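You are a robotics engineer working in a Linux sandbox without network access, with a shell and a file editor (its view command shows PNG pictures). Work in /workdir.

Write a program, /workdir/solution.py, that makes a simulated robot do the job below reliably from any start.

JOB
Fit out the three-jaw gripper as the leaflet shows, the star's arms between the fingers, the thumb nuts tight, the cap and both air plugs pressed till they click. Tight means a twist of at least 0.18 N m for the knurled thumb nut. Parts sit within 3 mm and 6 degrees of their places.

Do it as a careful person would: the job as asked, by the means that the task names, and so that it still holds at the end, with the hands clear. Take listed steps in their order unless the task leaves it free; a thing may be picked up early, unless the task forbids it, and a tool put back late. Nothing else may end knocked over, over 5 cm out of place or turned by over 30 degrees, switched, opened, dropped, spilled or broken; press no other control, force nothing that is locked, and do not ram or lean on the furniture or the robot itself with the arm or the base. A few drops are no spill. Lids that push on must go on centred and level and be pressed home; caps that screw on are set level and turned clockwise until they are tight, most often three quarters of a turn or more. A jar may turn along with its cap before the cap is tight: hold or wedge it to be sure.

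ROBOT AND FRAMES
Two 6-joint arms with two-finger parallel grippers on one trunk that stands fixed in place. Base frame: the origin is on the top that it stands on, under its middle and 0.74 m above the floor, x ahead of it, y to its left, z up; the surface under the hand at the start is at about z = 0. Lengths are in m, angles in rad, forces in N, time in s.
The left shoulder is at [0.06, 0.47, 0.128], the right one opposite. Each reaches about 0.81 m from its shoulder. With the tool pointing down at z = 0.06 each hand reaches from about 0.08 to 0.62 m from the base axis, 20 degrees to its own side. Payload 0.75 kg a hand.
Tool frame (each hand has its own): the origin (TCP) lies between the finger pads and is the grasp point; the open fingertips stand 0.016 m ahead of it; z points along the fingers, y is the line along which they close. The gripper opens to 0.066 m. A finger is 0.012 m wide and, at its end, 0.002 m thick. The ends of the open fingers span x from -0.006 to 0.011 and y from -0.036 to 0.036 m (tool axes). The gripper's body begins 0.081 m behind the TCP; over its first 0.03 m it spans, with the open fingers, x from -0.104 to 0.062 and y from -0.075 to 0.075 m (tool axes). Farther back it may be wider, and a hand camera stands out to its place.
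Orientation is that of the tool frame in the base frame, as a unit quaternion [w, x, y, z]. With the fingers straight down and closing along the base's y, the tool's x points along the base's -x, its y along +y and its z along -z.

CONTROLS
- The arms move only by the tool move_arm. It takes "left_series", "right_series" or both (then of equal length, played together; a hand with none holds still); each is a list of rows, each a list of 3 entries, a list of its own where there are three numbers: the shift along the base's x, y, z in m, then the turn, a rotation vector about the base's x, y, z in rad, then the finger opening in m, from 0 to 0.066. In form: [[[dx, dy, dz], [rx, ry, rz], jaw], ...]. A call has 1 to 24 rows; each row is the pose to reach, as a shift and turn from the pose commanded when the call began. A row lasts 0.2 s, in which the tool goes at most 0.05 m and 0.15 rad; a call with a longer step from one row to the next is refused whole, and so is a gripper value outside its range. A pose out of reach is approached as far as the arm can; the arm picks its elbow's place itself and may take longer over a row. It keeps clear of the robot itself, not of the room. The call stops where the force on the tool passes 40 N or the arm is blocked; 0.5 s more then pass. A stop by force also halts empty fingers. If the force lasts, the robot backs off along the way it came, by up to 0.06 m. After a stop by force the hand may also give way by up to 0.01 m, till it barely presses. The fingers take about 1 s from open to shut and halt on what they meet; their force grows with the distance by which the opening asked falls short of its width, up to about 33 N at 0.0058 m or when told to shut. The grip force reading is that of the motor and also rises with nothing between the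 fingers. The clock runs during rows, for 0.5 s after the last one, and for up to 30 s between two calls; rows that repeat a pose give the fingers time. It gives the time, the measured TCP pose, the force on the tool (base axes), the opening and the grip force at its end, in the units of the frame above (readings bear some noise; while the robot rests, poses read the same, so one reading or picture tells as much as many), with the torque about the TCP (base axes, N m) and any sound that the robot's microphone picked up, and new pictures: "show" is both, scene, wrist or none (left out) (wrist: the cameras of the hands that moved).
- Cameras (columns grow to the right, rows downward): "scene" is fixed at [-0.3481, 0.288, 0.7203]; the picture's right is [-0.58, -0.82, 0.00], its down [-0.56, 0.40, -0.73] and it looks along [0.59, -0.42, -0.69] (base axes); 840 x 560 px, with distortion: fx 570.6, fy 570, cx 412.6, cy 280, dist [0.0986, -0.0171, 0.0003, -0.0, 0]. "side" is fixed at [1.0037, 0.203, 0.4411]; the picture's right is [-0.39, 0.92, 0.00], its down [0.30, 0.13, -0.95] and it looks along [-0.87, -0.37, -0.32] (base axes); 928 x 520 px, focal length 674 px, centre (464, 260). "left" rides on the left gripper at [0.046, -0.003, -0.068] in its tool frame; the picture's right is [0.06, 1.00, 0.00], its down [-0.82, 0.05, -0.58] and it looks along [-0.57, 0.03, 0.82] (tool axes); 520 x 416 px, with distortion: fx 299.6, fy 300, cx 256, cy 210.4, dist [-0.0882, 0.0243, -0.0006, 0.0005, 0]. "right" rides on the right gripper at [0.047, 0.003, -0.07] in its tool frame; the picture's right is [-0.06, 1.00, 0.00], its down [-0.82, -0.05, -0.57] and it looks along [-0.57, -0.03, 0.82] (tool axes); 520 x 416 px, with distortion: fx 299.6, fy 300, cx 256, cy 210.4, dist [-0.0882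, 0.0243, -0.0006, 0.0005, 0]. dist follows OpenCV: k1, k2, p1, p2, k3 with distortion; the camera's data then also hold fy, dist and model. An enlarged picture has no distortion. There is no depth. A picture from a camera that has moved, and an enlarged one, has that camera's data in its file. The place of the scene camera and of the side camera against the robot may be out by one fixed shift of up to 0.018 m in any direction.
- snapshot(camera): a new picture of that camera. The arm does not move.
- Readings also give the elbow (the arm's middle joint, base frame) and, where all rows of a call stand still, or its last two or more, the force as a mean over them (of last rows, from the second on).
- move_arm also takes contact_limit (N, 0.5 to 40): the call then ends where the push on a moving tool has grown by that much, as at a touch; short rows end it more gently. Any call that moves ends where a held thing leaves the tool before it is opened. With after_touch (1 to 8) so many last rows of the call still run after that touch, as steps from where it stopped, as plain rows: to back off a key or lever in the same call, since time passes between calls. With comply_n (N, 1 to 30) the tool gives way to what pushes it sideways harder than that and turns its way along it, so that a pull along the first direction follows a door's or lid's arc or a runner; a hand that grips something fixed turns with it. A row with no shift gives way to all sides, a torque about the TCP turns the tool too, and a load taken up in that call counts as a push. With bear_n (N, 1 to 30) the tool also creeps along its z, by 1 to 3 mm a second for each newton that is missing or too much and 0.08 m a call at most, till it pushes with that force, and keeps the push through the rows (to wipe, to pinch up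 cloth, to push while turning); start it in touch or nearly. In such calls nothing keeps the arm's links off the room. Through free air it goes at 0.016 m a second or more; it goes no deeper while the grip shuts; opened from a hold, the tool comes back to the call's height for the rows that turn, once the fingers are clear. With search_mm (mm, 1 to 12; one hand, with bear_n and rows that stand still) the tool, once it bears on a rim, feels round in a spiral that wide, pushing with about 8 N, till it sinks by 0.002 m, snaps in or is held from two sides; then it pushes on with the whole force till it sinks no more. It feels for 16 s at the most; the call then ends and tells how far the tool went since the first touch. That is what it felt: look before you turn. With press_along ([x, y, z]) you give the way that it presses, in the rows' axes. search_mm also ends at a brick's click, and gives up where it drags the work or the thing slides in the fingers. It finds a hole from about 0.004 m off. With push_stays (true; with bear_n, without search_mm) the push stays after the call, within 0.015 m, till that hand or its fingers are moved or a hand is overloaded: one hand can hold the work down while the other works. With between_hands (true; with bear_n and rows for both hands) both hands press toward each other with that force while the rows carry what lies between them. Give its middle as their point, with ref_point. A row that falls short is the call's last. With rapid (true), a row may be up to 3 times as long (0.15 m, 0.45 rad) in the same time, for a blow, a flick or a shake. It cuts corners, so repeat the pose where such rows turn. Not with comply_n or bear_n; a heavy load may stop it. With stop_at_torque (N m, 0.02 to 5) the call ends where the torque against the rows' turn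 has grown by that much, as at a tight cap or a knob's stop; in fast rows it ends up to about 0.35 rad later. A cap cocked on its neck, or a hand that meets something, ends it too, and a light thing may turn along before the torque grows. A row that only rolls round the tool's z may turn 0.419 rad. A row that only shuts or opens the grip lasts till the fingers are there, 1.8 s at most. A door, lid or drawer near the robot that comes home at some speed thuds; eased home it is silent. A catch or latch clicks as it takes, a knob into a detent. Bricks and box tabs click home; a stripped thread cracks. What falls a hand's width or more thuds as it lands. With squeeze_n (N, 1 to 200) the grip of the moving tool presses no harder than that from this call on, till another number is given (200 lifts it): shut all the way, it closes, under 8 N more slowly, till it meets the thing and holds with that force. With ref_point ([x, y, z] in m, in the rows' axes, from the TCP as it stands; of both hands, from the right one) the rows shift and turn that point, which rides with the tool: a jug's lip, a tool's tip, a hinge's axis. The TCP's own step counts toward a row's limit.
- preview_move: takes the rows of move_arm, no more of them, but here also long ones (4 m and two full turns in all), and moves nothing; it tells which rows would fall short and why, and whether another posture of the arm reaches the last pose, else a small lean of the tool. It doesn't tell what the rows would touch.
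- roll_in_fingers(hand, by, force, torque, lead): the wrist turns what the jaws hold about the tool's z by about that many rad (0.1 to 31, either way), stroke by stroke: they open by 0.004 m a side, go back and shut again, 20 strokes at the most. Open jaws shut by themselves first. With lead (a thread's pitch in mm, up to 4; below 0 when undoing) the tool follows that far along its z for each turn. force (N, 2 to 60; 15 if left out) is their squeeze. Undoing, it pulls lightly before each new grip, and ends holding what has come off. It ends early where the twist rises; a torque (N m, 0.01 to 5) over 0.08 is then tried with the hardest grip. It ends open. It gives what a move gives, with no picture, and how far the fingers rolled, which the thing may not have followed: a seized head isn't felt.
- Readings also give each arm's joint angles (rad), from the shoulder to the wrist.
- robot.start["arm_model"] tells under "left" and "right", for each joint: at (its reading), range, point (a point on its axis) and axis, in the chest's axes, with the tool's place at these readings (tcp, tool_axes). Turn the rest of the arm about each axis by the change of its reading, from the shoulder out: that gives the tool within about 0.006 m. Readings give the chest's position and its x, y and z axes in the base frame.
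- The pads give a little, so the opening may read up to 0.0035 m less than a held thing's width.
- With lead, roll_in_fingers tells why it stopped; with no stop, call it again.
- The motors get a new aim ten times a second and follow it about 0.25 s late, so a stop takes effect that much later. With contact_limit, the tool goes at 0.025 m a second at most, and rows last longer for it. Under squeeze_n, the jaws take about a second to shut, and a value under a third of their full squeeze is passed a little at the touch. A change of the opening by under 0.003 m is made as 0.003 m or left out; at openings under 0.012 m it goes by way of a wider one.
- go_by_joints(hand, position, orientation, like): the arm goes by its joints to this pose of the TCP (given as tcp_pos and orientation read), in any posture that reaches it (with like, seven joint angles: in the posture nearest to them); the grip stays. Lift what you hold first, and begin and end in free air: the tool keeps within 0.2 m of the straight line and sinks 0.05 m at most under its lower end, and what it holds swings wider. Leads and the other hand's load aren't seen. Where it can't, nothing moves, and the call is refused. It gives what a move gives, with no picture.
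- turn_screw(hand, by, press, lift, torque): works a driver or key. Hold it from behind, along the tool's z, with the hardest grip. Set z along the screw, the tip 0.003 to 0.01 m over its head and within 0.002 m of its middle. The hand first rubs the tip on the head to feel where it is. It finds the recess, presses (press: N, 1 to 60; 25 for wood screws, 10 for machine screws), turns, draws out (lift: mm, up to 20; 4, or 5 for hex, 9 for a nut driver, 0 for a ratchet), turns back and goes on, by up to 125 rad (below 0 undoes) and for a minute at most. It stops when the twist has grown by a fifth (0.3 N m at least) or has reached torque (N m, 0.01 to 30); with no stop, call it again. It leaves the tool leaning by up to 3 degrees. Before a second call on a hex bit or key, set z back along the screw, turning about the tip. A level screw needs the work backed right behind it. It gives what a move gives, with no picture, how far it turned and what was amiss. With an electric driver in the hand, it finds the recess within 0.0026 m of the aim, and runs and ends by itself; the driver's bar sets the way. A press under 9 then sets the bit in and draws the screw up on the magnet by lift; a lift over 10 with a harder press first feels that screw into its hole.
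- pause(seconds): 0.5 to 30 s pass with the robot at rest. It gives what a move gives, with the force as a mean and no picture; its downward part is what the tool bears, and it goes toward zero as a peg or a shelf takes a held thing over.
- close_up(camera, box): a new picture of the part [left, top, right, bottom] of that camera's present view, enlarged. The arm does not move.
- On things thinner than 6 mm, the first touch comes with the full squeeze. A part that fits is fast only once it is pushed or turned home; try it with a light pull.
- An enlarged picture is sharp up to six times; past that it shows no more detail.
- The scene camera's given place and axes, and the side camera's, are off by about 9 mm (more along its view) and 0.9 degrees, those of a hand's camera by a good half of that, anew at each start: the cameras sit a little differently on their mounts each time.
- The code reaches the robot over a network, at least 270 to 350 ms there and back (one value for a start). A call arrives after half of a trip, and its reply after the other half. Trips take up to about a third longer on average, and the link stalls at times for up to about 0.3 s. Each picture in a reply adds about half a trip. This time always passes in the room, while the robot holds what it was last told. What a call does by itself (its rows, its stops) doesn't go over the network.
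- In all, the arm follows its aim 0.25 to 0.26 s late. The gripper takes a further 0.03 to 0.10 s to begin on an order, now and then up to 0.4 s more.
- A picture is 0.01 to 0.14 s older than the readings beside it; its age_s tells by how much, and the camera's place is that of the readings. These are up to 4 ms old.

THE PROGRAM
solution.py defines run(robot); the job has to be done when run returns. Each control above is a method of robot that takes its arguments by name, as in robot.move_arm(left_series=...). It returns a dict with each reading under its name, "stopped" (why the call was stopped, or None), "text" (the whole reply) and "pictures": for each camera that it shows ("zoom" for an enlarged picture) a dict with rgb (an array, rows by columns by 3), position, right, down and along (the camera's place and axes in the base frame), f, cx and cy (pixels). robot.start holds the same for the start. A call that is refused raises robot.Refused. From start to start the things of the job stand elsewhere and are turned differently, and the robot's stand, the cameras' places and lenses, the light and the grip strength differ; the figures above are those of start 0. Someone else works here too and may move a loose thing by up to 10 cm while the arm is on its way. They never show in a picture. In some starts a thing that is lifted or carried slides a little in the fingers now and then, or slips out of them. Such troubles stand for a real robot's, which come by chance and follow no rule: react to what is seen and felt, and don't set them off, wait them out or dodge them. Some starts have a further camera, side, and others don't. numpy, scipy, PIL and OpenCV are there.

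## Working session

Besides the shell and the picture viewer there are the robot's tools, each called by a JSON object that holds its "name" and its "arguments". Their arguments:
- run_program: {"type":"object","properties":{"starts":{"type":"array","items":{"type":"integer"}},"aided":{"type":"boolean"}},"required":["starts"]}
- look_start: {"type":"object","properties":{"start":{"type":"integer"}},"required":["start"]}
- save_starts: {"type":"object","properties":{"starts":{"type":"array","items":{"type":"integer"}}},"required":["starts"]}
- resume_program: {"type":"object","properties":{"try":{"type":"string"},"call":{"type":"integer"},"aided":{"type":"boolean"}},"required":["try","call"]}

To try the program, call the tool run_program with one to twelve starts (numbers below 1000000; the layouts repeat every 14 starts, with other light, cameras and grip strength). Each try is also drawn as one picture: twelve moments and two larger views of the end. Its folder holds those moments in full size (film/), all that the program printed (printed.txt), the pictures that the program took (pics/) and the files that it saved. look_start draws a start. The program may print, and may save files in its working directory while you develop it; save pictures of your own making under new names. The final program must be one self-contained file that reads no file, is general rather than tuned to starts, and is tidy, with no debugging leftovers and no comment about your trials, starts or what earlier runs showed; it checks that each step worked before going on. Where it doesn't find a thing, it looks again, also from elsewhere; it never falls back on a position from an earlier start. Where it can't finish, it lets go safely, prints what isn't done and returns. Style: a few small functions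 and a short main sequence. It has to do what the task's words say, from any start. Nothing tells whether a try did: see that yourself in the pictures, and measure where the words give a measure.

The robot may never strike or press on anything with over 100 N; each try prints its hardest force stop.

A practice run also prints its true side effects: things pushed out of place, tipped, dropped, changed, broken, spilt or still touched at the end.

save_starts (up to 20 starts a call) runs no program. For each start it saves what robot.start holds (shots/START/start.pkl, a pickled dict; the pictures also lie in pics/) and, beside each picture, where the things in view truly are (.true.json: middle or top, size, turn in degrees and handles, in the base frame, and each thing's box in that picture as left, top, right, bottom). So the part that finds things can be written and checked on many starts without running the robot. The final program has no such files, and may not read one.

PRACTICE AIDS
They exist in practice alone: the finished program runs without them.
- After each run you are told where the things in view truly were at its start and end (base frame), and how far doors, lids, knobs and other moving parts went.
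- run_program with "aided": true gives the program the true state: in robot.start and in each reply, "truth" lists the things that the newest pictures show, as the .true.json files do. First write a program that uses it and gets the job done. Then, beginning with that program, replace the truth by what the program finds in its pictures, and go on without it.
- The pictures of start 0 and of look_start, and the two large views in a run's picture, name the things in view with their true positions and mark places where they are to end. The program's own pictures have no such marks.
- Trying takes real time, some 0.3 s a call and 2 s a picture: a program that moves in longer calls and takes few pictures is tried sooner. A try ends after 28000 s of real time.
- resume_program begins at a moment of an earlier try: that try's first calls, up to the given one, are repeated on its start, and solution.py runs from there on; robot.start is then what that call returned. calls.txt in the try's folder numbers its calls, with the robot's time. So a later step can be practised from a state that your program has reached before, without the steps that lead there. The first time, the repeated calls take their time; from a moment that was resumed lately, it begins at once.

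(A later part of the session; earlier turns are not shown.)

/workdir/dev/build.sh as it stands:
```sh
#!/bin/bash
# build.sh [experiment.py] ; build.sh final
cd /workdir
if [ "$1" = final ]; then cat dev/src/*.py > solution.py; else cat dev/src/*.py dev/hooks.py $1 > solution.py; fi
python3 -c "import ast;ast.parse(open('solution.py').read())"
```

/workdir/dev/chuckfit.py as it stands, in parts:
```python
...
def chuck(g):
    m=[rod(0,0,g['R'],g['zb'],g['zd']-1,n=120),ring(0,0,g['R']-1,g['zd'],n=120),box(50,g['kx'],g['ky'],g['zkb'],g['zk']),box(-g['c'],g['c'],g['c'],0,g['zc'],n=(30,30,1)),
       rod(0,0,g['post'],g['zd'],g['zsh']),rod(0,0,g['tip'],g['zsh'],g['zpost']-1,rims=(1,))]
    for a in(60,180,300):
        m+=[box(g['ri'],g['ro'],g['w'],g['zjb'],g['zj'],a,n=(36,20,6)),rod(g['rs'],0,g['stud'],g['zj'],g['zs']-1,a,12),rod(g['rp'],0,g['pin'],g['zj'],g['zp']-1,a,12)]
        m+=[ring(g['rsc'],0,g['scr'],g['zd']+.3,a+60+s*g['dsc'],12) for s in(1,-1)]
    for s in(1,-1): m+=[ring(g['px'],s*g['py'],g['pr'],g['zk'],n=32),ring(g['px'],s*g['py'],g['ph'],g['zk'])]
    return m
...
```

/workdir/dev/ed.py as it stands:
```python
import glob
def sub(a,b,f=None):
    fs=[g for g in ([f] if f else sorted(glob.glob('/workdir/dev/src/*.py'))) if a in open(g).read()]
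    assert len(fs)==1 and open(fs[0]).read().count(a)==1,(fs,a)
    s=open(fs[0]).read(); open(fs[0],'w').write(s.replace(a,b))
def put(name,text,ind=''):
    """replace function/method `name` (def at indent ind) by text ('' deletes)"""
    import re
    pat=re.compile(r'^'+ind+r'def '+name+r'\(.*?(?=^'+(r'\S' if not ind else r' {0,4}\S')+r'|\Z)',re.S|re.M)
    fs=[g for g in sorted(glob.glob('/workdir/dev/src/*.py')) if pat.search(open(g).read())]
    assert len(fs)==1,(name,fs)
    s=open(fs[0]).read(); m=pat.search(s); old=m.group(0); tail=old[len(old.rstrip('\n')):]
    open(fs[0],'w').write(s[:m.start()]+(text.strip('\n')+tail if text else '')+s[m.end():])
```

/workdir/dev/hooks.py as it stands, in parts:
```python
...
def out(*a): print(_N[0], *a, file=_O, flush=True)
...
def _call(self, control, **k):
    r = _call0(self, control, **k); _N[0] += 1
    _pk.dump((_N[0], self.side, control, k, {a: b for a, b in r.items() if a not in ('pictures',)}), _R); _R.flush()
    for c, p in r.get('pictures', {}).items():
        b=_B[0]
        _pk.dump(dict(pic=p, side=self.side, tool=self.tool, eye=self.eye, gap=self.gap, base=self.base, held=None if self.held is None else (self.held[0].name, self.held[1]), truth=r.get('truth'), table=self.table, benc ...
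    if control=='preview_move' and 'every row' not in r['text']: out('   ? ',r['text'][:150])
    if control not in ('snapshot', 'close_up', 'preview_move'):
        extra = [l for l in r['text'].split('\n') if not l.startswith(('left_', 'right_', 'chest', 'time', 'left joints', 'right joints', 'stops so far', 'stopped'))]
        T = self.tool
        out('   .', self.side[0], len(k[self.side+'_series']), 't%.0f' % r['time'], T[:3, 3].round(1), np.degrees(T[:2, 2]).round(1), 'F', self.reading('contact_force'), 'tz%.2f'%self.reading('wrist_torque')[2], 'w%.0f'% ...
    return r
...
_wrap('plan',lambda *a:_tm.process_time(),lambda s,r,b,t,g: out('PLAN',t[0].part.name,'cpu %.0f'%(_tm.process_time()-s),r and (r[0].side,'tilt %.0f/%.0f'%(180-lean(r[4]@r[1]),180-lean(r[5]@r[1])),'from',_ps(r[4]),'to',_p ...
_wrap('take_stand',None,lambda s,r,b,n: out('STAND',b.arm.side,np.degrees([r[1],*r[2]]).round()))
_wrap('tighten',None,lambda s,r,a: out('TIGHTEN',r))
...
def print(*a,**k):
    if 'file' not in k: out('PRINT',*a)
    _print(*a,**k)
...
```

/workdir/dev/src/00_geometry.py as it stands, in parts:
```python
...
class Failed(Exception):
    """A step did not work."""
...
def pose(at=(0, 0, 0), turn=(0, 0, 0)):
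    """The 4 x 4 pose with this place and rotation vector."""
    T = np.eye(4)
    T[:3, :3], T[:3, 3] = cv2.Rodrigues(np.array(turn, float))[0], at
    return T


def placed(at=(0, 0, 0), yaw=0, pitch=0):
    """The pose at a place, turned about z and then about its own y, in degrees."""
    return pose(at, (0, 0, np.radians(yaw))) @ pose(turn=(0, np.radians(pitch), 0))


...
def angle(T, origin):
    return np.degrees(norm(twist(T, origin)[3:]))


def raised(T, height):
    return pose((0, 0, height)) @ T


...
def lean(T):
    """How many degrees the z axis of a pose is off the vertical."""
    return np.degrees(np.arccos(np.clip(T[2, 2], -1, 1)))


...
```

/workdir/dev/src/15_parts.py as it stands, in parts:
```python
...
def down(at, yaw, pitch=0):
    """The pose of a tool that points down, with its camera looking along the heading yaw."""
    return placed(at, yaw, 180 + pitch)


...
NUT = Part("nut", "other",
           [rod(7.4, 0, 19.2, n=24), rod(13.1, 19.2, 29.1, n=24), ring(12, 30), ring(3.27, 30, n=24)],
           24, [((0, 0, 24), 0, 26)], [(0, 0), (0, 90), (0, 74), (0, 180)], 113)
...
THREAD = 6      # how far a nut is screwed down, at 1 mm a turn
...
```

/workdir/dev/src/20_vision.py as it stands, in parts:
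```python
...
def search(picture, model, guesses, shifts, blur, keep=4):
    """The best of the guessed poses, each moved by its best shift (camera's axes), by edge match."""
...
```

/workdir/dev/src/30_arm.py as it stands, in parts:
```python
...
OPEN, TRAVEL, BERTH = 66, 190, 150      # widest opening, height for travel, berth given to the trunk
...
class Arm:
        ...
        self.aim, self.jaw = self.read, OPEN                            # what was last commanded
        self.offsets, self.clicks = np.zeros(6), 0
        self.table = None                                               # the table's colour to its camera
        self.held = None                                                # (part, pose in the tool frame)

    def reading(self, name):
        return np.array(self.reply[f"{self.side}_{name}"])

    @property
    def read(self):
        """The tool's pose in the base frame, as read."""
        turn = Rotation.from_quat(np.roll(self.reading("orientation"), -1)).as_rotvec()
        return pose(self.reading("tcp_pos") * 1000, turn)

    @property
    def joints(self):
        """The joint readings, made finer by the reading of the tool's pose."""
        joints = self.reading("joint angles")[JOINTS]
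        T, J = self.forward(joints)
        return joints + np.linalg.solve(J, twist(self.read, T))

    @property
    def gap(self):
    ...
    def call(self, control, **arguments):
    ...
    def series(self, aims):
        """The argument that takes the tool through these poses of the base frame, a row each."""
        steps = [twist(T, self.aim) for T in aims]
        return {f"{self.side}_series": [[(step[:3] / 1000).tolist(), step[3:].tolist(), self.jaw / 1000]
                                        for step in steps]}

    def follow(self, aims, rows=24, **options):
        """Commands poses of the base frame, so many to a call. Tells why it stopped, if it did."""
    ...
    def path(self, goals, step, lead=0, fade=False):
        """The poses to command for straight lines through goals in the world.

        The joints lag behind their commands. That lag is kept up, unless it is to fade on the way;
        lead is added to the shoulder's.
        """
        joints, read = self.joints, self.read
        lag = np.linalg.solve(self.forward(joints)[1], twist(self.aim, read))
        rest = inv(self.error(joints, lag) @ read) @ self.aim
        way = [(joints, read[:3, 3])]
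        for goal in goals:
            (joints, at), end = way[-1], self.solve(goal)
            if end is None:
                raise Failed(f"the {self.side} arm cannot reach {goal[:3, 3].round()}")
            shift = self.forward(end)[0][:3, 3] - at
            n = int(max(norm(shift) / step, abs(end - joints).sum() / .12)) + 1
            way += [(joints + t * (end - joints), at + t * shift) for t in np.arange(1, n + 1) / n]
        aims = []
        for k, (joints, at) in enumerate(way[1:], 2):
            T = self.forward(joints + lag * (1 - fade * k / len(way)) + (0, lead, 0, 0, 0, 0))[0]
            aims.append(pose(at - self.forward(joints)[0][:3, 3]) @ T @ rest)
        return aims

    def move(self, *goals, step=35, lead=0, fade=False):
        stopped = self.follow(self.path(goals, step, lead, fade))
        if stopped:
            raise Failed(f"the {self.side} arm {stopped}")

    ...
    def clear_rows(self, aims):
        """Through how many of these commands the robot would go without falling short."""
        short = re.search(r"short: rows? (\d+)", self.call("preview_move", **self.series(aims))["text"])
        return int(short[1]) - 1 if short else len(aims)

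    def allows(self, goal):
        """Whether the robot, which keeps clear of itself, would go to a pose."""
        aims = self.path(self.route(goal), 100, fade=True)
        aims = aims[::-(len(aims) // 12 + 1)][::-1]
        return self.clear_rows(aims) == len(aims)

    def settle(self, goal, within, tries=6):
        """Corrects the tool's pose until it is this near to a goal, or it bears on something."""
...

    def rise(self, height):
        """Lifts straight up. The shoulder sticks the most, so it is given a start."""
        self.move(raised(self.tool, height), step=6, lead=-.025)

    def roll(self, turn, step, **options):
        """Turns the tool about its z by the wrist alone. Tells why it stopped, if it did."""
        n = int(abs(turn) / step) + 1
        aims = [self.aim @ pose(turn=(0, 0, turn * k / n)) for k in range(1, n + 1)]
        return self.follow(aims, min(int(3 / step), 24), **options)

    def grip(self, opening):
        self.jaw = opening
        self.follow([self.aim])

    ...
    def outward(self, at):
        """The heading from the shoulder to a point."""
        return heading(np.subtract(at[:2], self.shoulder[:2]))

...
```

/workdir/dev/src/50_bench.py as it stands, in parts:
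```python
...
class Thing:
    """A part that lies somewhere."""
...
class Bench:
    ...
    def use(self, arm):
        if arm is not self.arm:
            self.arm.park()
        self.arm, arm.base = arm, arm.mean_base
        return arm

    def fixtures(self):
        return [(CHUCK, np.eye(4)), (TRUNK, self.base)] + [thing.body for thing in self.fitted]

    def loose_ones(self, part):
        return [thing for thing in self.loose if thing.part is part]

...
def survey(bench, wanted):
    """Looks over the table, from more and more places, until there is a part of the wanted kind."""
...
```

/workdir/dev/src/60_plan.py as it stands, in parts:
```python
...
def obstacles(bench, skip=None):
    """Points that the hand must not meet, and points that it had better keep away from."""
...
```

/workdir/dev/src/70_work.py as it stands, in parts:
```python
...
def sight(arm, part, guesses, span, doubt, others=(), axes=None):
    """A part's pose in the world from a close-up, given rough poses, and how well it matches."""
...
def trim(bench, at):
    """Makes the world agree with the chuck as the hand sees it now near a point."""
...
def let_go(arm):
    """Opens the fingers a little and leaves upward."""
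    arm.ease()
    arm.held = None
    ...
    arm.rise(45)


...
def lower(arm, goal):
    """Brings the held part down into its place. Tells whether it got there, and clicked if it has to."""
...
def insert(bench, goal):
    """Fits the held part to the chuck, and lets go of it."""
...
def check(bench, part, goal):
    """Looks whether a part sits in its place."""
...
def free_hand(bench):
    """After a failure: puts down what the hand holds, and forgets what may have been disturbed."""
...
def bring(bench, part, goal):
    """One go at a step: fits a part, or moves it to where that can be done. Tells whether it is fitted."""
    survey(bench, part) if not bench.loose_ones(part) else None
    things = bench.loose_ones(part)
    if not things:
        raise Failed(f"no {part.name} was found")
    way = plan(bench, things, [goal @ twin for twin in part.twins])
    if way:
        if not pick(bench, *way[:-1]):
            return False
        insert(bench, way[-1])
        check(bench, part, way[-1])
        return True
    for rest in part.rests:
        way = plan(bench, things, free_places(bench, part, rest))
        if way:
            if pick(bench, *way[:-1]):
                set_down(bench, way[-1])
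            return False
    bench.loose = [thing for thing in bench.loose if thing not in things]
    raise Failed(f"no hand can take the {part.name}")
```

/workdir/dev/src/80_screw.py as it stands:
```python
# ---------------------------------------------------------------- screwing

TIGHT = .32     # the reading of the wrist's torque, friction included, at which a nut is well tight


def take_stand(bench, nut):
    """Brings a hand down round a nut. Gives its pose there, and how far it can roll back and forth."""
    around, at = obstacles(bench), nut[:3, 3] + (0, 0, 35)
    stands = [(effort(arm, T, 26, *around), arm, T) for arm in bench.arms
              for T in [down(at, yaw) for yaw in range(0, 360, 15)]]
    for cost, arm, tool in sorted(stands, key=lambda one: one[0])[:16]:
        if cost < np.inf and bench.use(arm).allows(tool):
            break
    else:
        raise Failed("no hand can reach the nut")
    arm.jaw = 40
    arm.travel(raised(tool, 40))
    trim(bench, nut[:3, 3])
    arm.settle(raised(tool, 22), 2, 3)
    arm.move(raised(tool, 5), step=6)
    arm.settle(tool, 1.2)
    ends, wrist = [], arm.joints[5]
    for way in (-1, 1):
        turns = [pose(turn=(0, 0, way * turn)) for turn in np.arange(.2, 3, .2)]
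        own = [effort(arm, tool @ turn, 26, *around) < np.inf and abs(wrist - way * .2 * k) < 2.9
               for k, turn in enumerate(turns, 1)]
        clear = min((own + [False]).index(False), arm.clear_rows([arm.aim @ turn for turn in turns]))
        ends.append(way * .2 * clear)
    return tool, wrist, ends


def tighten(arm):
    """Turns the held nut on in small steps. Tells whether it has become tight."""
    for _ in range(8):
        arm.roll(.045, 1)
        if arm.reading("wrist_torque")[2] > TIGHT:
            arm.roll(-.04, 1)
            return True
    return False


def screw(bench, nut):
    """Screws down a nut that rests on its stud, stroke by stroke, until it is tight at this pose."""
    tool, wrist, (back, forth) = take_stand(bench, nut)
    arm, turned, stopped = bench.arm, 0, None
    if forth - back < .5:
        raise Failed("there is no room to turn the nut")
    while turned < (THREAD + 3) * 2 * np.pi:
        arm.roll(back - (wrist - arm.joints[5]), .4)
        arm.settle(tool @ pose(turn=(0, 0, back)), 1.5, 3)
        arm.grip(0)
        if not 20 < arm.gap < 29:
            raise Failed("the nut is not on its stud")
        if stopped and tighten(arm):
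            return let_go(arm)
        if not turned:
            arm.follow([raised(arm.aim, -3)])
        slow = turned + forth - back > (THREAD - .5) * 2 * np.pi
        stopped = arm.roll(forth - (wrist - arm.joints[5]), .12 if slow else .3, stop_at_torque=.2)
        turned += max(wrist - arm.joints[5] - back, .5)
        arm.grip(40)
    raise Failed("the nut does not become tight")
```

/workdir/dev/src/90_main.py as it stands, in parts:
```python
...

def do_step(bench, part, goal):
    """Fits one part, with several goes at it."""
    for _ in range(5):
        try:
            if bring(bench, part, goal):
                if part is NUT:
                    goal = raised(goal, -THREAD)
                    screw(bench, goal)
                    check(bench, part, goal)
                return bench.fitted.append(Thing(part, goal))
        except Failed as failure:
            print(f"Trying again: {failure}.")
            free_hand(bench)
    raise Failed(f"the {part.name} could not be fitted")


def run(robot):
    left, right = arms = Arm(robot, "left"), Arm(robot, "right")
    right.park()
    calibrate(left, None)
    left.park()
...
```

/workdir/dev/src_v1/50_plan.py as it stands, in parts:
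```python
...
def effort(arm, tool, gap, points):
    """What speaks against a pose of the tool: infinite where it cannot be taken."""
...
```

```bash
cd /workdir/dev && python3 - <<'EOF'
from ed import *
sub('''    @property
    def gap(self):''','''    @property
    def wrist(self):
        """How far the last joint has rolled the tool about its z."""
        return -self.joints[5] * np.sign(self.axes[5, 2])

    @property
    def gap(self):''')
sub('''lead is added to the shoulder's.''','''lead is added to it.''')
sub("+ (0, lead, 0, 0, 0, 0))[0]","+ lead)[0]")
put('rise','''
    def rise(self, height):
        """Lifts straight up. The joints that stick as they turn back are given a start."""
        self.move(raised(self.tool, height), step=6, lead=(0, -.025, -.011, 0, .003, 0))
''','    ')
open('src/80_screw.py','w').write('''# ---------------------------------------------------------------- screwing

TIGHT = .25, .36    # readings of the wrist's torque, friction included, that are enough and ample
ASTRIDE = 37        # the opening with which the fingers go round a nut


def take_stand(bench, nut):
    """Brings a hand down round a nut. Gives its pose there, and how far it can roll back and forth."""
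    around, at = obstacles(bench), nut[:3, 3] + (0, 0, 32)
    stands = [(effort(arm, T, 26, *around), arm, T) for arm in bench.arms
              for T in [down(at, yaw) for yaw in range(0, 360, 15)]]
    for cost, arm, tool in sorted(stands, key=lambda one: one[0])[:16]:
        if cost < np.inf and bench.use(arm).allows(tool):
            break
    else:
        raise Failed("no hand can reach the nut")
    arm.jaw = ASTRIDE
    arm.travel(raised(tool, 44))
    trim(bench, nut[:3, 3])
    arm.settle(raised(tool, 26), 2, 3)
    arm.move(raised(tool, 5), step=6)
    arm.settle(tool, 1.2)
    ends = []
    for way in (-1, 1):
        turns = [turn for turn in way * np.arange(.2, 3, .2) if abs(arm.wrist + turn) < 2.9]
        turns = [pose(turn=(0, 0, turn)) for turn in turns]
        own = [effort(arm, tool @ turn, 26, *around) < np.inf for turn in turns]
        clear = min((own + [False]).index(False), arm.clear_rows([arm.aim @ turn for turn in turns]))
        ends.append(way * .2 * clear)
    return tool, ends


def tighten(arm):
    """Turns the held nut on in a few small steps. Tells whether it has borne enough torque."""
    peak = 0
    for _ in range(4):
        arm.roll(.035, 1)
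        peak = max(peak, arm.reading("wrist_torque")[2])
        if peak > TIGHT[1]:
            break
    arm.roll(-.035, 1)
    return peak > TIGHT[0]


def screw(bench, nut):
    """Screws down a nut that rests on its stud, stroke by stroke, until it is tight at this pose."""
    tool, (back, forth) = take_stand(bench, nut)
    arm, turned, stopped = bench.arm, 0, None
    if forth - back < .5:
        raise Failed("there is no room to turn the nut")
    first, last = arm.wrist + back, arm.wrist + forth
    while turned < (THREAD + 3) * 2 * np.pi:
        arm.roll(first - arm.wrist, .4)
        arm.settle(tool @ pose(turn=(0, 0, back)), 1.2, 4)
        arm.grip(0)
        if not 20 < arm.gap < 29:
            raise Failed("the nut is not on its stud")
        if stopped:
            stopped = None
            if tighten(arm):
                return let_go(arm)
        else:
            if not turned:
                arm.follow([raised(arm.aim, -3)])
            slow = turned + last - first > (THREAD - .5) * 2 * np.pi
            stopped = arm.roll(last - arm.wrist, .12 if slow else .3, stop_at_torque=.2)
            if stopped and "torque" not in stopped:
                raise Failed(f"the {arm.side} arm {stopped}")
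        turned += max(arm.wrist - first, .5)
        arm.grip(ASTRIDE)
    raise Failed("the nut does not become tight")


''')
put('check','''
def seated(bench, part, goal, travel=0):
    """Looks whether a part sits at its goal, or up to travel mm lower. If it sits badly, it counts as loose."""
    guesses = [raised(goal, -drop) for drop in range(0, travel + 1, 3)]
    T, match = sight(bench.arm, part, guesses, 4, (3, 3, 4, 3, 3, 5), bench.fixtures())
    turned = lean(T) if len(part.twins) > 3 else min(angle(T @ twin, goal) for twin in part.twins)
    if match > .4 and (norm(T[:2, 3] - goal[:2, 3]) > 3.5 or T[2, 3] > goal[2, 3] + 3.5 or turned > 5):
        bench.loose.append(Thing(part, T))
        return False
    return match > .2


def overlook(bench):
    """Takes the hand to where its camera sees the whole chuck."""
    arm = bench.arm
    arm.jaw = OPEN
    arm.travel(placed((20, 0, 0), arm.outward((0, 0))) @ down((-10, 0, 215), 0))
    trim(bench, (0, 0, 90))
''')
sub('''        insert(bench, way[-1])
        check(bench, part, way[-1])
        return True
''','''        insert(bench, way[-1])
        if not seated(bench, part, goal):
            raise Failed(f"the {part.name} does not sit well")
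        return True
''')
sub('''    survey(bench, part) if not bench.loose_ones(part) else None
''','''    if not bench.loose_ones(part):
        survey(bench, part)
''')
put('do_step','''
def do_step(bench, part, goal):
    """Fits one part, with several goes at it."""
    travel, there, failure = THREAD * (part is NUT), False, None
    for _ in range(8):
        try:
            if failure:
                print(f"Trying again: {failure}.")
                free_hand(bench)
                overlook(bench)
                there, failure = seated(bench, part, goal, travel), None
            there = there or bring(bench, part, goal)
            if there and travel:
                screw(bench, raised(goal, -travel))
            if there:
                return bench.fitted.append(Thing(part, raised(goal, -travel)))
        except Failed as error:
            failure = error
    raise Failed(f"the {part.name} could not be fitted")
''')
sub('''    return len(aims)''' if 0 else '''        short = re.search(r"short: rows? (\\d+)", self.call("preview_move", **self.series(aims))["text"])
''','''        short = aims and re.search(r"short: rows? (\\d+)", self.call("preview_move", **self.series(aims))["text"])
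''')
sub('''                return let_go(arm)
        else:
            if not turned:''','''                let_go(arm)
                if sight(arm, NUT, [nut, raised(nut, 4)], 4, (3, 3, 4, 3, 3, 5), bench.fixtures())[0][2, 3] > nut[2, 3] + 3:
                    raise Failed("the nut is stuck above its seat")
                return
        else:
            if not turned:''')
sub("np.degrees([r[1],*r[2]]).round()","np.degrees([b.arm.wrist,*r[1]]).round()",'/workdir/dev/hooks.py')
sub("np.degrees(self.joints[5])","np.degrees(self.wrist)",'/workdir/dev/hooks.py')
EOF
cd .. && dev/build.sh && cat > dev/sum.sh <<'EOF'
#!/bin/bash
# sum.sh RUN : one compact line per event
for d in /workdir/runs/$1_start*; do echo -n "== ${d##*_}: "; awk '
/ STEP /{printf "| %s@%s ",$3,$1} / LOWER .*False/{printf "x "} / TIGHTEN /{printf "T%s ",substr($3,1,1)} / STAND /{printf "S%s ",substr($3,1,1)}
/ PLAN /{printf "P%s ",($6=="None")?"0":substr($6,3,1) ($8 ~ /^0\/0/ ? "" : substr($8,1,length($8)-2))} / PRINT /{$1="";$2="";gsub(/Trying again: /,"");printf "<%s> ",substr($0,3,60)} / CRASH/{printf "CRASH "} / END /{print "END",$1,$4}' $d/out.txt; done
EOF
chmod +x dev/sum.sh; dev/sum.sh 016 | head -1
```

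```text
== start28: | spring@34 Pr | star@118 Pr10/10 <the star is no longer there.> Pr | cap@192 Pl <the fingers met something beside the cap.> Pl | finger@265 Pr | finger@302 Pr | finger@350 Pr | nut@388 Pl10/10 Sr <the nut does not become tight.> Pl10/10 x x x x <the nut does not go in.> Pl10/10 x x x x <the nut does not go in.> Pl10/10 x x x x <the nut does not go in.> Pl10/10 x x x x <the nut does not go in.> <Stopped: the nut could not be fitted. Not done: nut, nut, nu> END 790 1567
```

{"name": "run_program", "arguments": {"starts": [28,29,30,31,35,36,37,38,39,40,41,33]}}

```text
start 28: the program ran to its end; ended at 1475 s after 813 calls; force stops 0; side effects: none; picture: runs/017_start28/film.png
truly, at the start (base frame, m): green spring middle [0.323, -0.043, 0.009], turned 29.0 degrees; pusher star middle [-0.08, -0.138, 0.006], turned 93.0 degrees; gripper finger middle [0.239, -0.225, 0.015], turned 115.0 degrees; gripper finger middle [0.067, -0.192, 0.015], turned 172.0 degrees; gripper finger middle [0.015, -0.294, 0.015], turned 179.0 degrees; red cap middle [0.405, 0.039, 0.019], turned 114.0 degrees; knurled thumb nut middle [0.332, 0.067, 0.027], turned 114.0 degrees; knurled thumb nut middle [0.382, 0.09, 0.027], turned 114.0 degrees; knurled thumb nut middle [0.432, 0.113, 0.027], turned 114.0 degrees; blue air plug middle [0.095, 0.187, 0.027], turned 136.0 degrees; blue air plug middle [0.129, 0.223, 0.027], turned 136.0 degrees; parts board middle [0.394, 0.065, 0.01], turned 24.0 degrees; plug holder middle [0.112, 0.205, 0.013], turned 46.0 degrees; leaflet middle [-0.122, 0.173, 0.133], turned 44.0 degrees
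truly, at the end (base frame, m): green spring middle [0.159, -0.034, 0.092], turned 54.0 degrees; pusher star middle [0.161, -0.023, 0.107], turned 165.0 degrees; gripper finger middle [0.212, -0.018, 0.106], turned 17.0 degrees; gripper finger middle [0.12, 0.007, 0.106], turned 138.0 degrees; gripper finger middle [0.145, -0.086, 0.106], turned -105.0 degrees; red cap middle [0.159, -0.032, 0.121], turned 26.0 degrees; knurled thumb nut middle [0.226, -0.014, 0.118], turned 66.0 degrees; knurled thumb nut middle [0.11, 0.017, 0.118], turned 8.0 degrees; knurled thumb nut middle [0.141, -0.098, 0.118], turned 8.0 degrees; blue air plug middle [0.227, -0.071, 0.076], turned 151.0 degrees; blue air plug middle [0.199, -0.1, 0.076], turned -97.0 degrees; plug holder middle [0.111, 0.206, 0.013], turned 46.0 degrees; parts board middle [0.392, 0.066, 0.01], turned 24.0 degrees
Trying again: the right arm stopped in row 4 (right hand): the arm was blocked (hand on something outside); the commanded pose is now the measured one.

start 29: the program ran to its end; ended at 1555 s after 861 calls; force stops 0; side effects: none; picture: runs/017_start29/film.png
truly, at the start (base frame, m): green spring middle [0.26, 0.273, 0.009], turned 1.0 degrees; pusher star middle [-0.094, -0.088, 0.006], turned 104.0 degrees; gripper finger middle [0.218, -0.185, 0.015], turned 139.0 degrees; gripper finger middle [0.06, -0.207, 0.015], turned -30.0 degrees; gripper finger middle [0.114, -0.306, 0.015], turned 169.0 degrees; red cap middle [0.426, -0.002, 0.019], turned 32.0 degrees; knurled thumb nut middle [0.347, 0.05, 0.027], turned 98.0 degrees; knurled thumb nut middle [0.401, 0.057, 0.027], turned 98.0 degrees; knurled thumb nut middle [0.456, 0.065, 0.027], turned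 98.0 degrees; blue air plug middle [0.107, 0.136, 0.027], turned 163.0 degrees; blue air plug middle [0.122, 0.184, 0.027], turned 163.0 degrees; parts board middle [0.405, 0.03, 0.01], turned 8.0 degrees; plug holder middle [0.115, 0.16, 0.013], turned 73.0 degrees; leaflet middle [-0.123, 0.167, 0.133], turned 46.0 degrees
truly, at the end (base frame, m): green spring middle [0.16, -0.031, 0.092], turned -25.0 degrees; pusher star middle [0.162, -0.023, 0.107], turned 165.0 degrees; gripper finger middle [0.12, 0.007, 0.106], turned 135.0 degrees; gripper finger middle [0.212, -0.018, 0.106], turned 18.0 degrees; gripper finger middle [0.145, -0.085, 0.106], turned -102.0 degrees; red cap middle [0.159, -0.032, 0.121], turned 5.0 degrees; knurled thumb nut middle [0.226, -0.014, 0.118], turned 42.0 degrees; knurled thumb nut middle [0.11, 0.017, 0.118], turned 23.0 degrees; knurled thumb nut middle [0.141, -0.098, 0.118], turned 30.0 degrees; blue air plug middle [0.199, -0.1, 0.076], turned 153.0 degrees; blue air plug middle [0.227, -0.071, 0.076], turned 178.0 degrees; plug holder middle [0.114, 0.161, 0.013], turned 73.0 degrees; parts board middle [0.404, 0.027, 0.01], turned 8.0 degrees

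start 30: the program ran to its end; ended at 1061 s after 622 calls; force stops 0; side effects: none; picture: runs/017_start30/film.png
truly, at the start (base frame, m): green spring middle [0.116, -0.118, 0.009], turned 45.0 degrees; pusher star middle [0.059, -0.266, 0.006], turned 95.0 degrees; gripper finger middle [0.221, -0.188, 0.015], turned -163.0 degrees; gripper finger middle [0.29, -0.123, 0.015], turned -175.0 degrees; gripper finger middle [0.231, -0.317, 0.015], turned 172.0 degrees; red cap middle [0.217, 0.206, 0.019], turned 59.0 degrees; knurled thumb nut middle [0.148, 0.161, 0.027], turned 155.0 degrees; knurled thumb nut middle [0.172, 0.211, 0.027], turned 155.0 degrees; knurled thumb nut middle [0.195, 0.26, 0.027], turned 155.0 degrees; blue air plug middle [0.019, 0.179, 0.027], turned 171.0 degrees; blue air plug middle [0.027, 0.229, 0.027], turned 171.0 degrees; parts board middle [0.197, 0.199, 0.01], turned 65.0 degrees; plug holder middle [0.023, 0.204, 0.013], turned 81.0 degrees
truly, at the end (base frame, m): green spring middle [0.135, -0.011, 0.092], turned 49.0 degrees; pusher star middle [0.144, -0.01, 0.107], turned 91.0 degrees; gripper finger middle [0.08, -0.01, 0.106], turned -177.0 degrees; gripper finger middle [0.163, 0.038, 0.106], turned 62.0 degrees; gripper finger middle [0.147, -0.319, 0.015], turned 163.0 degrees; red cap middle [0.135, -0.01, 0.121], turned 33.0 degrees; knurled thumb nut middle [0.148, 0.161, 0.027], turned 155.0 degrees; knurled thumb nut middle [0.17, 0.05, 0.118], turned 102.0 degrees; knurled thumb nut middle [0.066, -0.01, 0.123], turned -40.0 degrees; blue air plug middle [0.019, 0.179, 0.027], turned 171.0 degrees; blue air plug middle [0.027, 0.229, 0.027], turned 171.0 degrees; parts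 board middle [0.197, 0.199, 0.01], turned 65.0 degrees; plug holder middle [0.023, 0.204, 0.013], turned 81.0 degrees
Trying again: the fingers did not close well on the finger.
Trying again: the right arm refused: row 1 steps farther than a row can; nothing moved.
Trying again: the right arm refused: row 1 steps farther than a row can; nothing moved.
Trying again: the right arm refused: row 1 steps farther than a row can; nothing moved.
Trying again: the right arm refused: row 1 steps farther than a row can; nothing moved.
Trying again: the right arm refused: row 1 steps farther than a row can; nothing moved.
Trying again: the right arm refused: row 1 steps farther than a row can; nothing moved.
Trying again: the right arm refused: row 1 steps farther than a row can; nothing moved.
Stopped: the nut could not be fitted. Not done: nut, nut, plug, plug

start 31: the program ran to its end; ended at 1517 s after 883 calls; force stops 0; side effects: none; picture: runs/017_start31/film.png
truly, at the start (base frame, m): green spring middle [0.071, 0.285, 0.009], turned -165.0 degrees; pusher star middle [0.013, -0.252, 0.006], turned 123.0 degrees; gripper finger middle [0.056, -0.143, 0.015], turned -176.0 degrees; gripper finger middle [0.186, -0.203, 0.015], turned -167.0 degrees; gripper finger middle [0.196, -0.33, 0.015], turned -162.0 degrees; red cap middle [0.299, 0.15, 0.019], turned -171.0 degrees; knurled thumb nut middle [0.256, 0.114, 0.027], turned 174.0 degrees; knurled thumb nut middle [0.262, 0.169, 0.027], turned 174.0 degrees; knurled thumb nut middle [0.269, 0.224, 0.027], turned 174.0 degrees; blue air plug middle [0.166, 0.234, 0.027], turned -157.0 degrees; blue air plug middle [0.147, 0.28, 0.027], turned -157.0 degrees; parts board middle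 [0.29, 0.166, 0.01], turned 84.0 degrees; plug holder middle [0.157, 0.257, 0.013], turned 113.0 degrees
truly, at the end (base frame, m): green spring middle [0.135, -0.008, 0.092], turned -164.0 degrees; pusher star middle [0.144, -0.01, 0.107], turned 91.0 degrees; gripper finger middle [0.08, -0.01, 0.106], turned -180.0 degrees; gripper finger middle [0.163, 0.038, 0.106], turned 63.0 degrees; gripper finger middle [0.163, -0.058, 0.106], turned -60.0 degrees; red cap middle [0.135, -0.01, 0.121], turned 158.0 degrees; knurled thumb nut middle [0.169, -0.07, 0.118], turned 141.0 degrees; knurled thumb nut middle [0.066, -0.01, 0.118], turned 169.0 degrees; knurled thumb nut middle [0.17, 0.05, 0.118], turned 112.0 degrees; blue air plug middle [0.211, 0.01, 0.076], turned -81.0 degrees; blue air plug middle [0.211, -0.03, 0.076], turned -93.0 degrees; plug holder middle [0.155, 0.259, 0.013], turned 113.0 degrees; parts board middle [0.288, 0.166, 0.01], turned 84.0 degrees

start 35: the program ran to its end; ended at 1541 s after 870 calls; force stops 0; side effects: none; picture: runs/017_start35/film.png
truly, at the start (base frame, m): green spring middle [0.341, 0.294, 0.009], turned 7.0 degrees; pusher star middle [0.011, -0.196, 0.006], turned 101.0 degrees; gripper finger middle [0.188, -0.199, 0.015], turned 180.0 degrees; gripper finger middle [0.19, -0.156, 0.015], turned -177.0 degrees; gripper finger middle [0.284, -0.316, 0.015], turned -160.0 degrees; red cap middle [0.317, 0.206, 0.019], turned -170.0 degrees; knurled thumb nut middle [0.272, 0.142, 0.027], turned -170.0 degrees; knurled thumb nut middle [0.265, 0.185, 0.027], turned 53.0 degrees; knurled thumb nut middle [0.252, 0.25, 0.027], turned -170.0 degrees; blue air plug middle [0.145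, 0.157, 0.027], turned -170.0 degrees; blue air plug middle [0.136, 0.206, 0.027], turned -170.0 degrees; parts board middle [0.29, 0.201, 0.01], turned 100.0 degrees; plug holder middle [0.141, 0.181, 0.013], turned 100.0 degrees
truly, at the end (base frame, m): green spring middle [0.136, -0.012, 0.092], turned 132.0 degrees; pusher star middle [0.144, -0.01, 0.107], turned 91.0 degrees; gripper finger middle [0.163, 0.038, 0.106], turned 61.0 degrees; gripper finger middle [0.079, -0.01, 0.106], turned 180.0 degrees; gripper finger middle [0.163, -0.058, 0.106], turned -60.0 degrees; red cap middle [0.135, -0.01, 0.121], turned 160.0 degrees; knurled thumb nut middle [0.066, -0.01, 0.118], turned -173.0 degrees; knurled thumb nut middle [0.169, -0.07, 0.118], turned -6.0 degrees; knurled thumb nut middle [0.17, 0.05, 0.118], turned 118.0 degrees; blue air plug middle [0.211, 0.01, 0.076], turned -135.0 degrees; blue air plug middle [0.211, -0.03, 0.076], turned -91.0 degrees; parts board middle [0.289, 0.202, 0.01], turned 100.0 degrees; plug holder middle [0.14, 0.182, 0.013], turned 100.0 degrees
Trying again: the spring is no longer there.
Trying again: the left arm cannot reach [  1.  -5. 175.].
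Trying again: the right arm cannot reach [ 145. -308.   41.].

start 36: the program ran to its end; ended at 1320 s after 742 calls; force stops 0; side effects: none; picture: runs/017_start36/film.png
truly, at the start (base frame, m): green spring middle [0.061, -0.117, 0.009], turned 140.0 degrees; pusher star middle [0.032, -0.212, 0.006], turned 126.0 degrees; gripper finger middle [0.252, -0.138, 0.015], turned -35.0 degrees; gripper finger middle [0.233, -0.238, 0.015], turned -144.0 degrees; gripper finger middle [0.183, -0.336, 0.015], turned -129.0 degrees; red cap middle [0.296, 0.163, 0.019], turned 159.0 degrees; knurled thumb nut middle [0.224, 0.131, 0.027], turned 159.0 degrees; knurled thumb nut middle [0.244, 0.183, 0.027], turned 159.0 degrees; knurled thumb nut middle [0.263, 0.234, 0.027], turned 159.0 degrees; blue air plug middle [0.085, 0.126, 0.027], turned 151.0 degrees; blue air plug middle [0.109, 0.17, 0.027], turned 151.0 degrees; parts board middle [0.27, 0.173, 0.01], turned 69.0 degrees; plug holder middle [0.097, 0.148, 0.013], turned 61.0 degrees
truly, at the end (base frame, m): green spring middle [0.134, -0.011, 0.092], turned 144.0 degrees; pusher star middle [0.144, -0.01, 0.107], turned 91.0 degrees; gripper finger middle [0.163, 0.038, 0.106], turned 63.0 degrees; gripper finger middle [0.08, -0.01, 0.106], turned -180.0 degrees; gripper finger middle [0.163, -0.059, 0.106], turned -60.0 degrees; red cap middle [0.135, -0.01, 0.121], turned 129.0 degrees; knurled thumb nut middle [0.17, 0.05, 0.118], turned 111.0 degrees; knurled thumb nut middle [0.066, -0.01, 0.118], turned 172.0 degrees; knurled thumb nut middle [0.169, -0.07, 0.118], turned 100.0 degrees; blue air plug middle [0.211, -0.03, 0.076], turned -164.0 degrees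; blue air plug middle [0.211, 0.01, 0.076], turned -117.0 degrees; parts board middle [0.27, 0.174, 0.01], turned 69.0 degrees; plug holder middle [0.098, 0.147, 0.013], turned 60.0 degrees

start 37: the program ran to its end; ended at 1423 s after 766 calls; force stops 0; side effects: none; picture: runs/017_start37/film.png
truly, at the start (base frame, m): green spring middle [0.004, 0.124, 0.009], turned -96.0 degrees; pusher star middle [0.112, -0.282, 0.006], turned -13.0 degrees; gripper finger middle [0.278, -0.108, 0.015], turned -150.0 degrees; gripper finger middle [0.231, -0.246, 0.015], turned -148.0 degrees; gripper finger middle [0.263, -0.176, 0.015], turned 160.0 degrees; red cap middle [0.285, 0.174, 0.019], turned -153.0 degrees; knurled thumb nut middle [0.26, 0.1, 0.027], turned -153.0 degrees; knurled thumb nut middle [0.235, 0.149, 0.027], turned -153.0 degrees; knurled thumb nut middle [0.193, 0.207, 0.027], turned -39.0 degrees; blue air plug middle [0.035, 0.182, 0.027], turned -174.0 degrees; blue air plug middle [0.03, 0.231, 0.027], turned -174.0 degrees; parts board middle [0.26, 0.162, 0.01], turned 117.0 degrees; plug holder middle [0.032, 0.206, 0.013], turned 96.0 degrees
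truly, at the end (base frame, m): green spring middle [0.135, -0.008, 0.092], turned -98.0 degrees; pusher star middle [0.131, -0.018, 0.107], turned -30.0 degrees; gripper finger middle [0.163, -0.058, 0.106], turned -57.0 degrees; gripper finger middle [0.079, -0.01, 0.106], turned -179.0 degrees; gripper finger middle [0.163, 0.038, 0.106], turned 61.0 degrees; red cap middle [0.135, -0.01, 0.121], turned 162.0 degrees; knurled thumb nut middle [0.066, -0.01, 0.118], turned -157.0 degrees; knurled thumb nut middle [0.17, -0.07, 0.118], turned 149.0 degrees; knurled thumb nut middle [0.17, 0.05, 0.118], turned -100.0 degrees; blue air plug middle [0.211, -0.03, 0.076], turned -79.0 degrees; blue air plug middle [0.211, 0.01, 0.076], turned -84.0 degrees; parts board middle [0.261, 0.162, 0.01], turned 117.0 degrees; plug holder middle [0.033, 0.205, 0.013], turned 96.0 degrees

start 38: the program ran to its end; ended at 1328 s after 583 calls; force stops 0; side effects: none; picture: runs/017_start38/film.png
truly, at the start (base frame, m): green spring middle [-0.003, 0.105, 0.009], turned -102.0 degrees; pusher star middle [0.014, -0.301, 0.006], turned -24.0 degrees; gripper finger middle [0.21, -0.186, 0.015], turned -155.0 degrees; gripper finger middle [0.158, -0.276, 0.015], turned -180.0 degrees; gripper finger middle [0.247, -0.359, 0.015], turned -132.0 degrees; red cap middle [0.204, 0.129, 0.019], turned -176.0 degrees; knurled thumb nut middle [0.152, 0.071, 0.027], turned -176.0 degrees; knurled thumb nut middle [0.13, 0.131, 0.027], turned 160.0 degrees; knurled thumb nut middle [0.145, 0.18, 0.027], turned -176.0 degrees; blue air plug middle [0.067, 0.132, 0.027], turned 171.0 degrees; blue air plug middle [0.074, 0.181, 0.027], turned 171.0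 degrees; parts board middle [0.176, 0.127, 0.01], turned 94.0 degrees; plug holder middle [0.07, 0.157, 0.013], turned 81.0 degrees
truly, at the end (base frame, m): green spring middle [0.135, -0.059, 0.092], turned -113.0 degrees; pusher star middle [0.014, -0.301, 0.006], turned -24.0 degrees; gripper finger middle [0.21, -0.186, 0.015], turned -155.0 degrees; gripper finger middle [0.158, -0.276, 0.015], turned -180.0 degrees; gripper finger middle [0.247, -0.359, 0.015], turned -132.0 degrees; red cap middle [0.204, 0.129, 0.019], turned -176.0 degrees; knurled thumb nut middle [0.152, 0.071, 0.027], turned -176.0 degrees; knurled thumb nut middle [0.13, 0.131, 0.027], turned 160.0 degrees; knurled thumb nut middle [0.145, 0.18, 0.027], turned -176.0 degrees; blue air plug middle [0.067, 0.132, 0.027], turned 171.0 degrees; blue air plug middle [0.074, 0.181, 0.027], turned 171.0 degrees; parts board middle [0.176, 0.127, 0.01], turned 94.0 degrees; plug holder middle [0.07, 0.157, 0.013], turned 81.0 degrees
Trying again: no star was found.
Trying again: no star was found.
Trying again: no star was found.
Trying again: no star was found.
Trying again: no star was found.
Trying again: no star was found.
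Trying again: no star was found.
Stopped: the star could not be fitted. Not done: star, cap, finger, finger, finger, nut, nut, nut, plug, plug

start 39: the program ran to its end; ended at 1385 s after 743 calls; force stops 0; side effects: none; picture: runs/017_start39/film.png
truly, at the start (base frame, m): green spring middle [0.219, 0.246, 0.021], turned -16.0 degrees; pusher star middle [0.026, -0.221, 0.006], turned 108.0 degrees; gripper finger middle [0.251, -0.156, 0.015], turned 161.0 degrees; gripper finger middle [0.297, -0.221, 0.015], turned -152.0 degrees; gripper finger middle [0.213, -0.302, 0.015], turned -179.0 degrees; red cap middle [0.21, 0.196, 0.019], turned -170.0 degrees; knurled thumb nut middle [0.165, 0.132, 0.027], turned -170.0 degrees; knurled thumb nut middle [0.155, 0.186, 0.027], turned -170.0 degrees; knurled thumb nut middle [0.145, 0.24, 0.027], turned -170.0 degrees; blue air plug middle [0.005, 0.163, 0.027], turned -178.0 degrees; blue air plug middle [0.004, 0.213, 0.027], turned -178.0 degrees; parts board middle [0.183, 0.191, 0.01], turned 100.0 degrees; plug holder middle [0.004, 0.188, 0.013], turned 92.0 degrees
truly, at the end (base frame, m): green spring middle [0.136, -0.01, 0.092], turned -61.0 degrees; pusher star middle [0.144, -0.01, 0.107], turned 90.0 degrees; gripper finger middle [0.163, 0.038, 0.106], turned 63.0 degrees; gripper finger middle [0.079, -0.01, 0.106], turned 180.0 degrees; gripper finger middle [0.163, -0.058, 0.106], turned -60.0 degrees; red cap middle [0.135, -0.01, 0.121], turned 177.0 degrees; knurled thumb nut middle [0.169, -0.07, 0.118], turned 160.0 degrees; knurled thumb nut middle [0.17, 0.05, 0.118], turned 142.0 degrees; knurled thumb nut middle [0.066, -0.01, 0.118], turned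 -173.0 degrees; blue air plug middle [0.211, 0.01, 0.076], turned -87.0 degrees; blue air plug middle [0.211, -0.03, 0.076], turned -133.0 degrees; parts board middle [0.182, 0.191, 0.01], turned 100.0 degrees; plug holder middle [0.003, 0.187, 0.013], turned 91.0 degrees

start 40: the program ran to its end; ended at 1401 s after 790 calls; force stops 0; side effects: none; picture: runs/017_start40/film.png
truly, at the start (base frame, m): green spring middle [0.268, 0.126, 0.009], turned 30.0 degrees; pusher star middle [0.078, -0.2, 0.006], turned 5.0 degrees; gripper finger middle [0.254, -0.153, 0.015], turned -150.0 degrees; gripper finger middle [0.1, -0.094, 0.015], turned 167.0 degrees; gripper finger middle [0.171, -0.261, 0.015], turned -68.0 degrees; red cap middle [0.326, 0.275, 0.019], turned -169.0 degrees; knurled thumb nut middle [0.281, 0.21, 0.027], turned -169.0 degrees; knurled thumb nut middle [0.271, 0.264, 0.027], turned -169.0 degrees; knurled thumb nut middle [0.27, 0.329, 0.027], turned -5.0 degrees; blue air plug middle [0.167, 0.218, 0.027], turned 169.0 degrees; blue air plug middle [0.177, 0.267, 0.027], turned 169.0 degrees; parts board middle [0.298, 0.269, 0.01], turned 101.0 degrees; plug holder middle [0.172, 0.242, 0.013], turned 79.0 degrees
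truly, at the end (base frame, m): green spring middle [0.135, 0.042, 0.092], turned 73.0 degrees; pusher star middle [0.131, 0.032, 0.107], turned -29.0 degrees; gripper finger middle [0.08, 0.04, 0.106], turned -180.0 degrees; gripper finger middle [0.163, -0.008, 0.106], turned -57.0 degrees; gripper finger middle [0.163, 0.088, 0.106], turned 60.0 degrees; red cap middle [0.135, 0.04, 0.121], turned 146.0 degrees; knurled thumb nut middle [0.066, 0.04, 0.118], turned 116.0 degrees; knurled thumb nut middle [0.17, 0.1, 0.118], turned 113.0 degrees; knurled thumb nut middle [0.17, -0.02, 0.118], turned -80.0 degrees; blue air plug middle [0.211, 0.06, 0.076], turned -140.0 degrees; blue air plug middle [0.211, 0.02, 0.076], turned -116.0 degrees; parts board middle [0.298, 0.269, 0.01], turned 101.0 degrees; plug holder middle [0.172, 0.242, 0.013], turned 79.0 degrees

start 41: the program ran to its end; ended at 1575 s after 898 calls; force stops 0; side effects: none; picture: runs/017_start41/film.png
truly, at the start (base frame, m): green spring middle [0.254, 0.206, 0.009], turned 92.0 degrees; pusher star middle [0.157, -0.19, 0.006], turned 140.0 degrees; gripper finger middle [0.287, -0.145, 0.015], turned 57.0 degrees; gripper finger middle [0.265, -0.213, 0.015], turned 175.0 degrees; gripper finger middle [0.283, -0.269, 0.015], turned -167.0 degrees; red cap middle [0.201, 0.22, 0.019], turned -97.0 degrees; knurled thumb nut middle [0.124, 0.153, 0.027], turned 177.0 degrees; knurled thumb nut middle [0.126, 0.208, 0.027], turned 177.0 degrees; knurled thumb nut middle [0.148, 0.263, 0.027], turned 141.0 degrees; blue air plug middle [0.007, 0.155, 0.027], turned 170.0 degrees; blue air plug middle [0.016, 0.204, 0.027], turned 170.0 degrees; parts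 board middle [0.154, 0.207, 0.01], turned 87.0 degrees; plug holder middle [0.011, 0.18, 0.013], turned 80.0 degrees
truly, at the end (base frame, m): green spring middle [0.134, -0.009, 0.092], turned 16.0 degrees; pusher star middle [0.144, -0.01, 0.107], turned 91.0 degrees; gripper finger middle [0.163, -0.058, 0.106], turned -60.0 degrees; gripper finger middle [0.163, 0.038, 0.106], turned 63.0 degrees; gripper finger middle [0.079, -0.01, 0.106], turned -179.0 degrees; red cap middle [0.135, -0.01, 0.121], turned -107.0 degrees; knurled thumb nut middle [0.17, 0.05, 0.118], turned 131.0 degrees; knurled thumb nut middle [0.066, -0.01, 0.118], turned 128.0 degrees; knurled thumb nut middle [0.17, -0.07, 0.118], turned 96.0 degrees; blue air plug middle [0.211, 0.01, 0.076], turned -130.0 degrees; blue air plug middle [0.211, -0.03, 0.076], turned -95.0 degrees; parts board middle [0.154, 0.207, 0.01], turned 87.0 degrees; plug holder middle [0.011, 0.18, 0.013], turned 81.0 degrees
Trying again: the finger is no longer there.

start 33: the program ran to its end; ended at 1349 s after 780 calls; force stops 0; side effects: none; picture: runs/017_start33/film.png
truly, at the start (base frame, m): green spring middle [0.016, 0.219, 0.009], turned 91.0 degrees; pusher star middle [0.1, -0.196, 0.006], turned 135.0 degrees; gripper finger middle [0.208, -0.084, 0.015], turned 159.0 degrees; gripper finger middle [0.288, -0.175, 0.015], turned 152.0 degrees; gripper finger middle [0.257, -0.293, 0.015], turned -74.0 degrees; red cap middle [0.353, 0.181, 0.019], turned -147.0 degrees; knurled thumb nut middle [0.335, 0.104, 0.027], turned -147.0 degrees; knurled thumb nut middle [0.306, 0.15, 0.027], turned -147.0 degrees; knurled thumb nut middle [0.276, 0.196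, 0.027], turned -147.0 degrees; blue air plug middle [0.132, 0.28, 0.027], turned 145.0 degrees; blue air plug middle [0.161, 0.32, 0.027], turned 145.0 degrees; parts board middle [0.329, 0.165, 0.01], turned 123.0 degrees; plug holder middle [0.146, 0.3, 0.013], turned 55.0 degrees
truly, at the end (base frame, m): green spring middle [0.185, 0.042, 0.092], turned 96.0 degrees; pusher star middle [0.194, 0.04, 0.107], turned 91.0 degrees; gripper finger middle [0.13, 0.04, 0.106], turned -178.0 degrees; gripper finger middle [0.213, -0.008, 0.106], turned -60.0 degrees; gripper finger middle [0.213, 0.088, 0.106], turned 60.0 degrees; red cap middle [0.185, 0.04, 0.121], turned -178.0 degrees; knurled thumb nut middle [0.116, 0.04, 0.118], turned -167.0 degrees; knurled thumb nut middle [0.22, -0.02, 0.118], turned 150.0 degrees; knurled thumb nut middle [0.22, 0.1, 0.118], turned 129.0 degrees; blue air plug middle [0.261, 0.02, 0.076], turned -139.0 degrees; blue air plug middle [0.261, 0.06, 0.076], turned -154.0 degrees; plug holder middle [0.147, 0.297, 0.013], turned 57.0 degrees; parts board middle [0.327, 0.166, 0.01], turned 123.0 degrees
```

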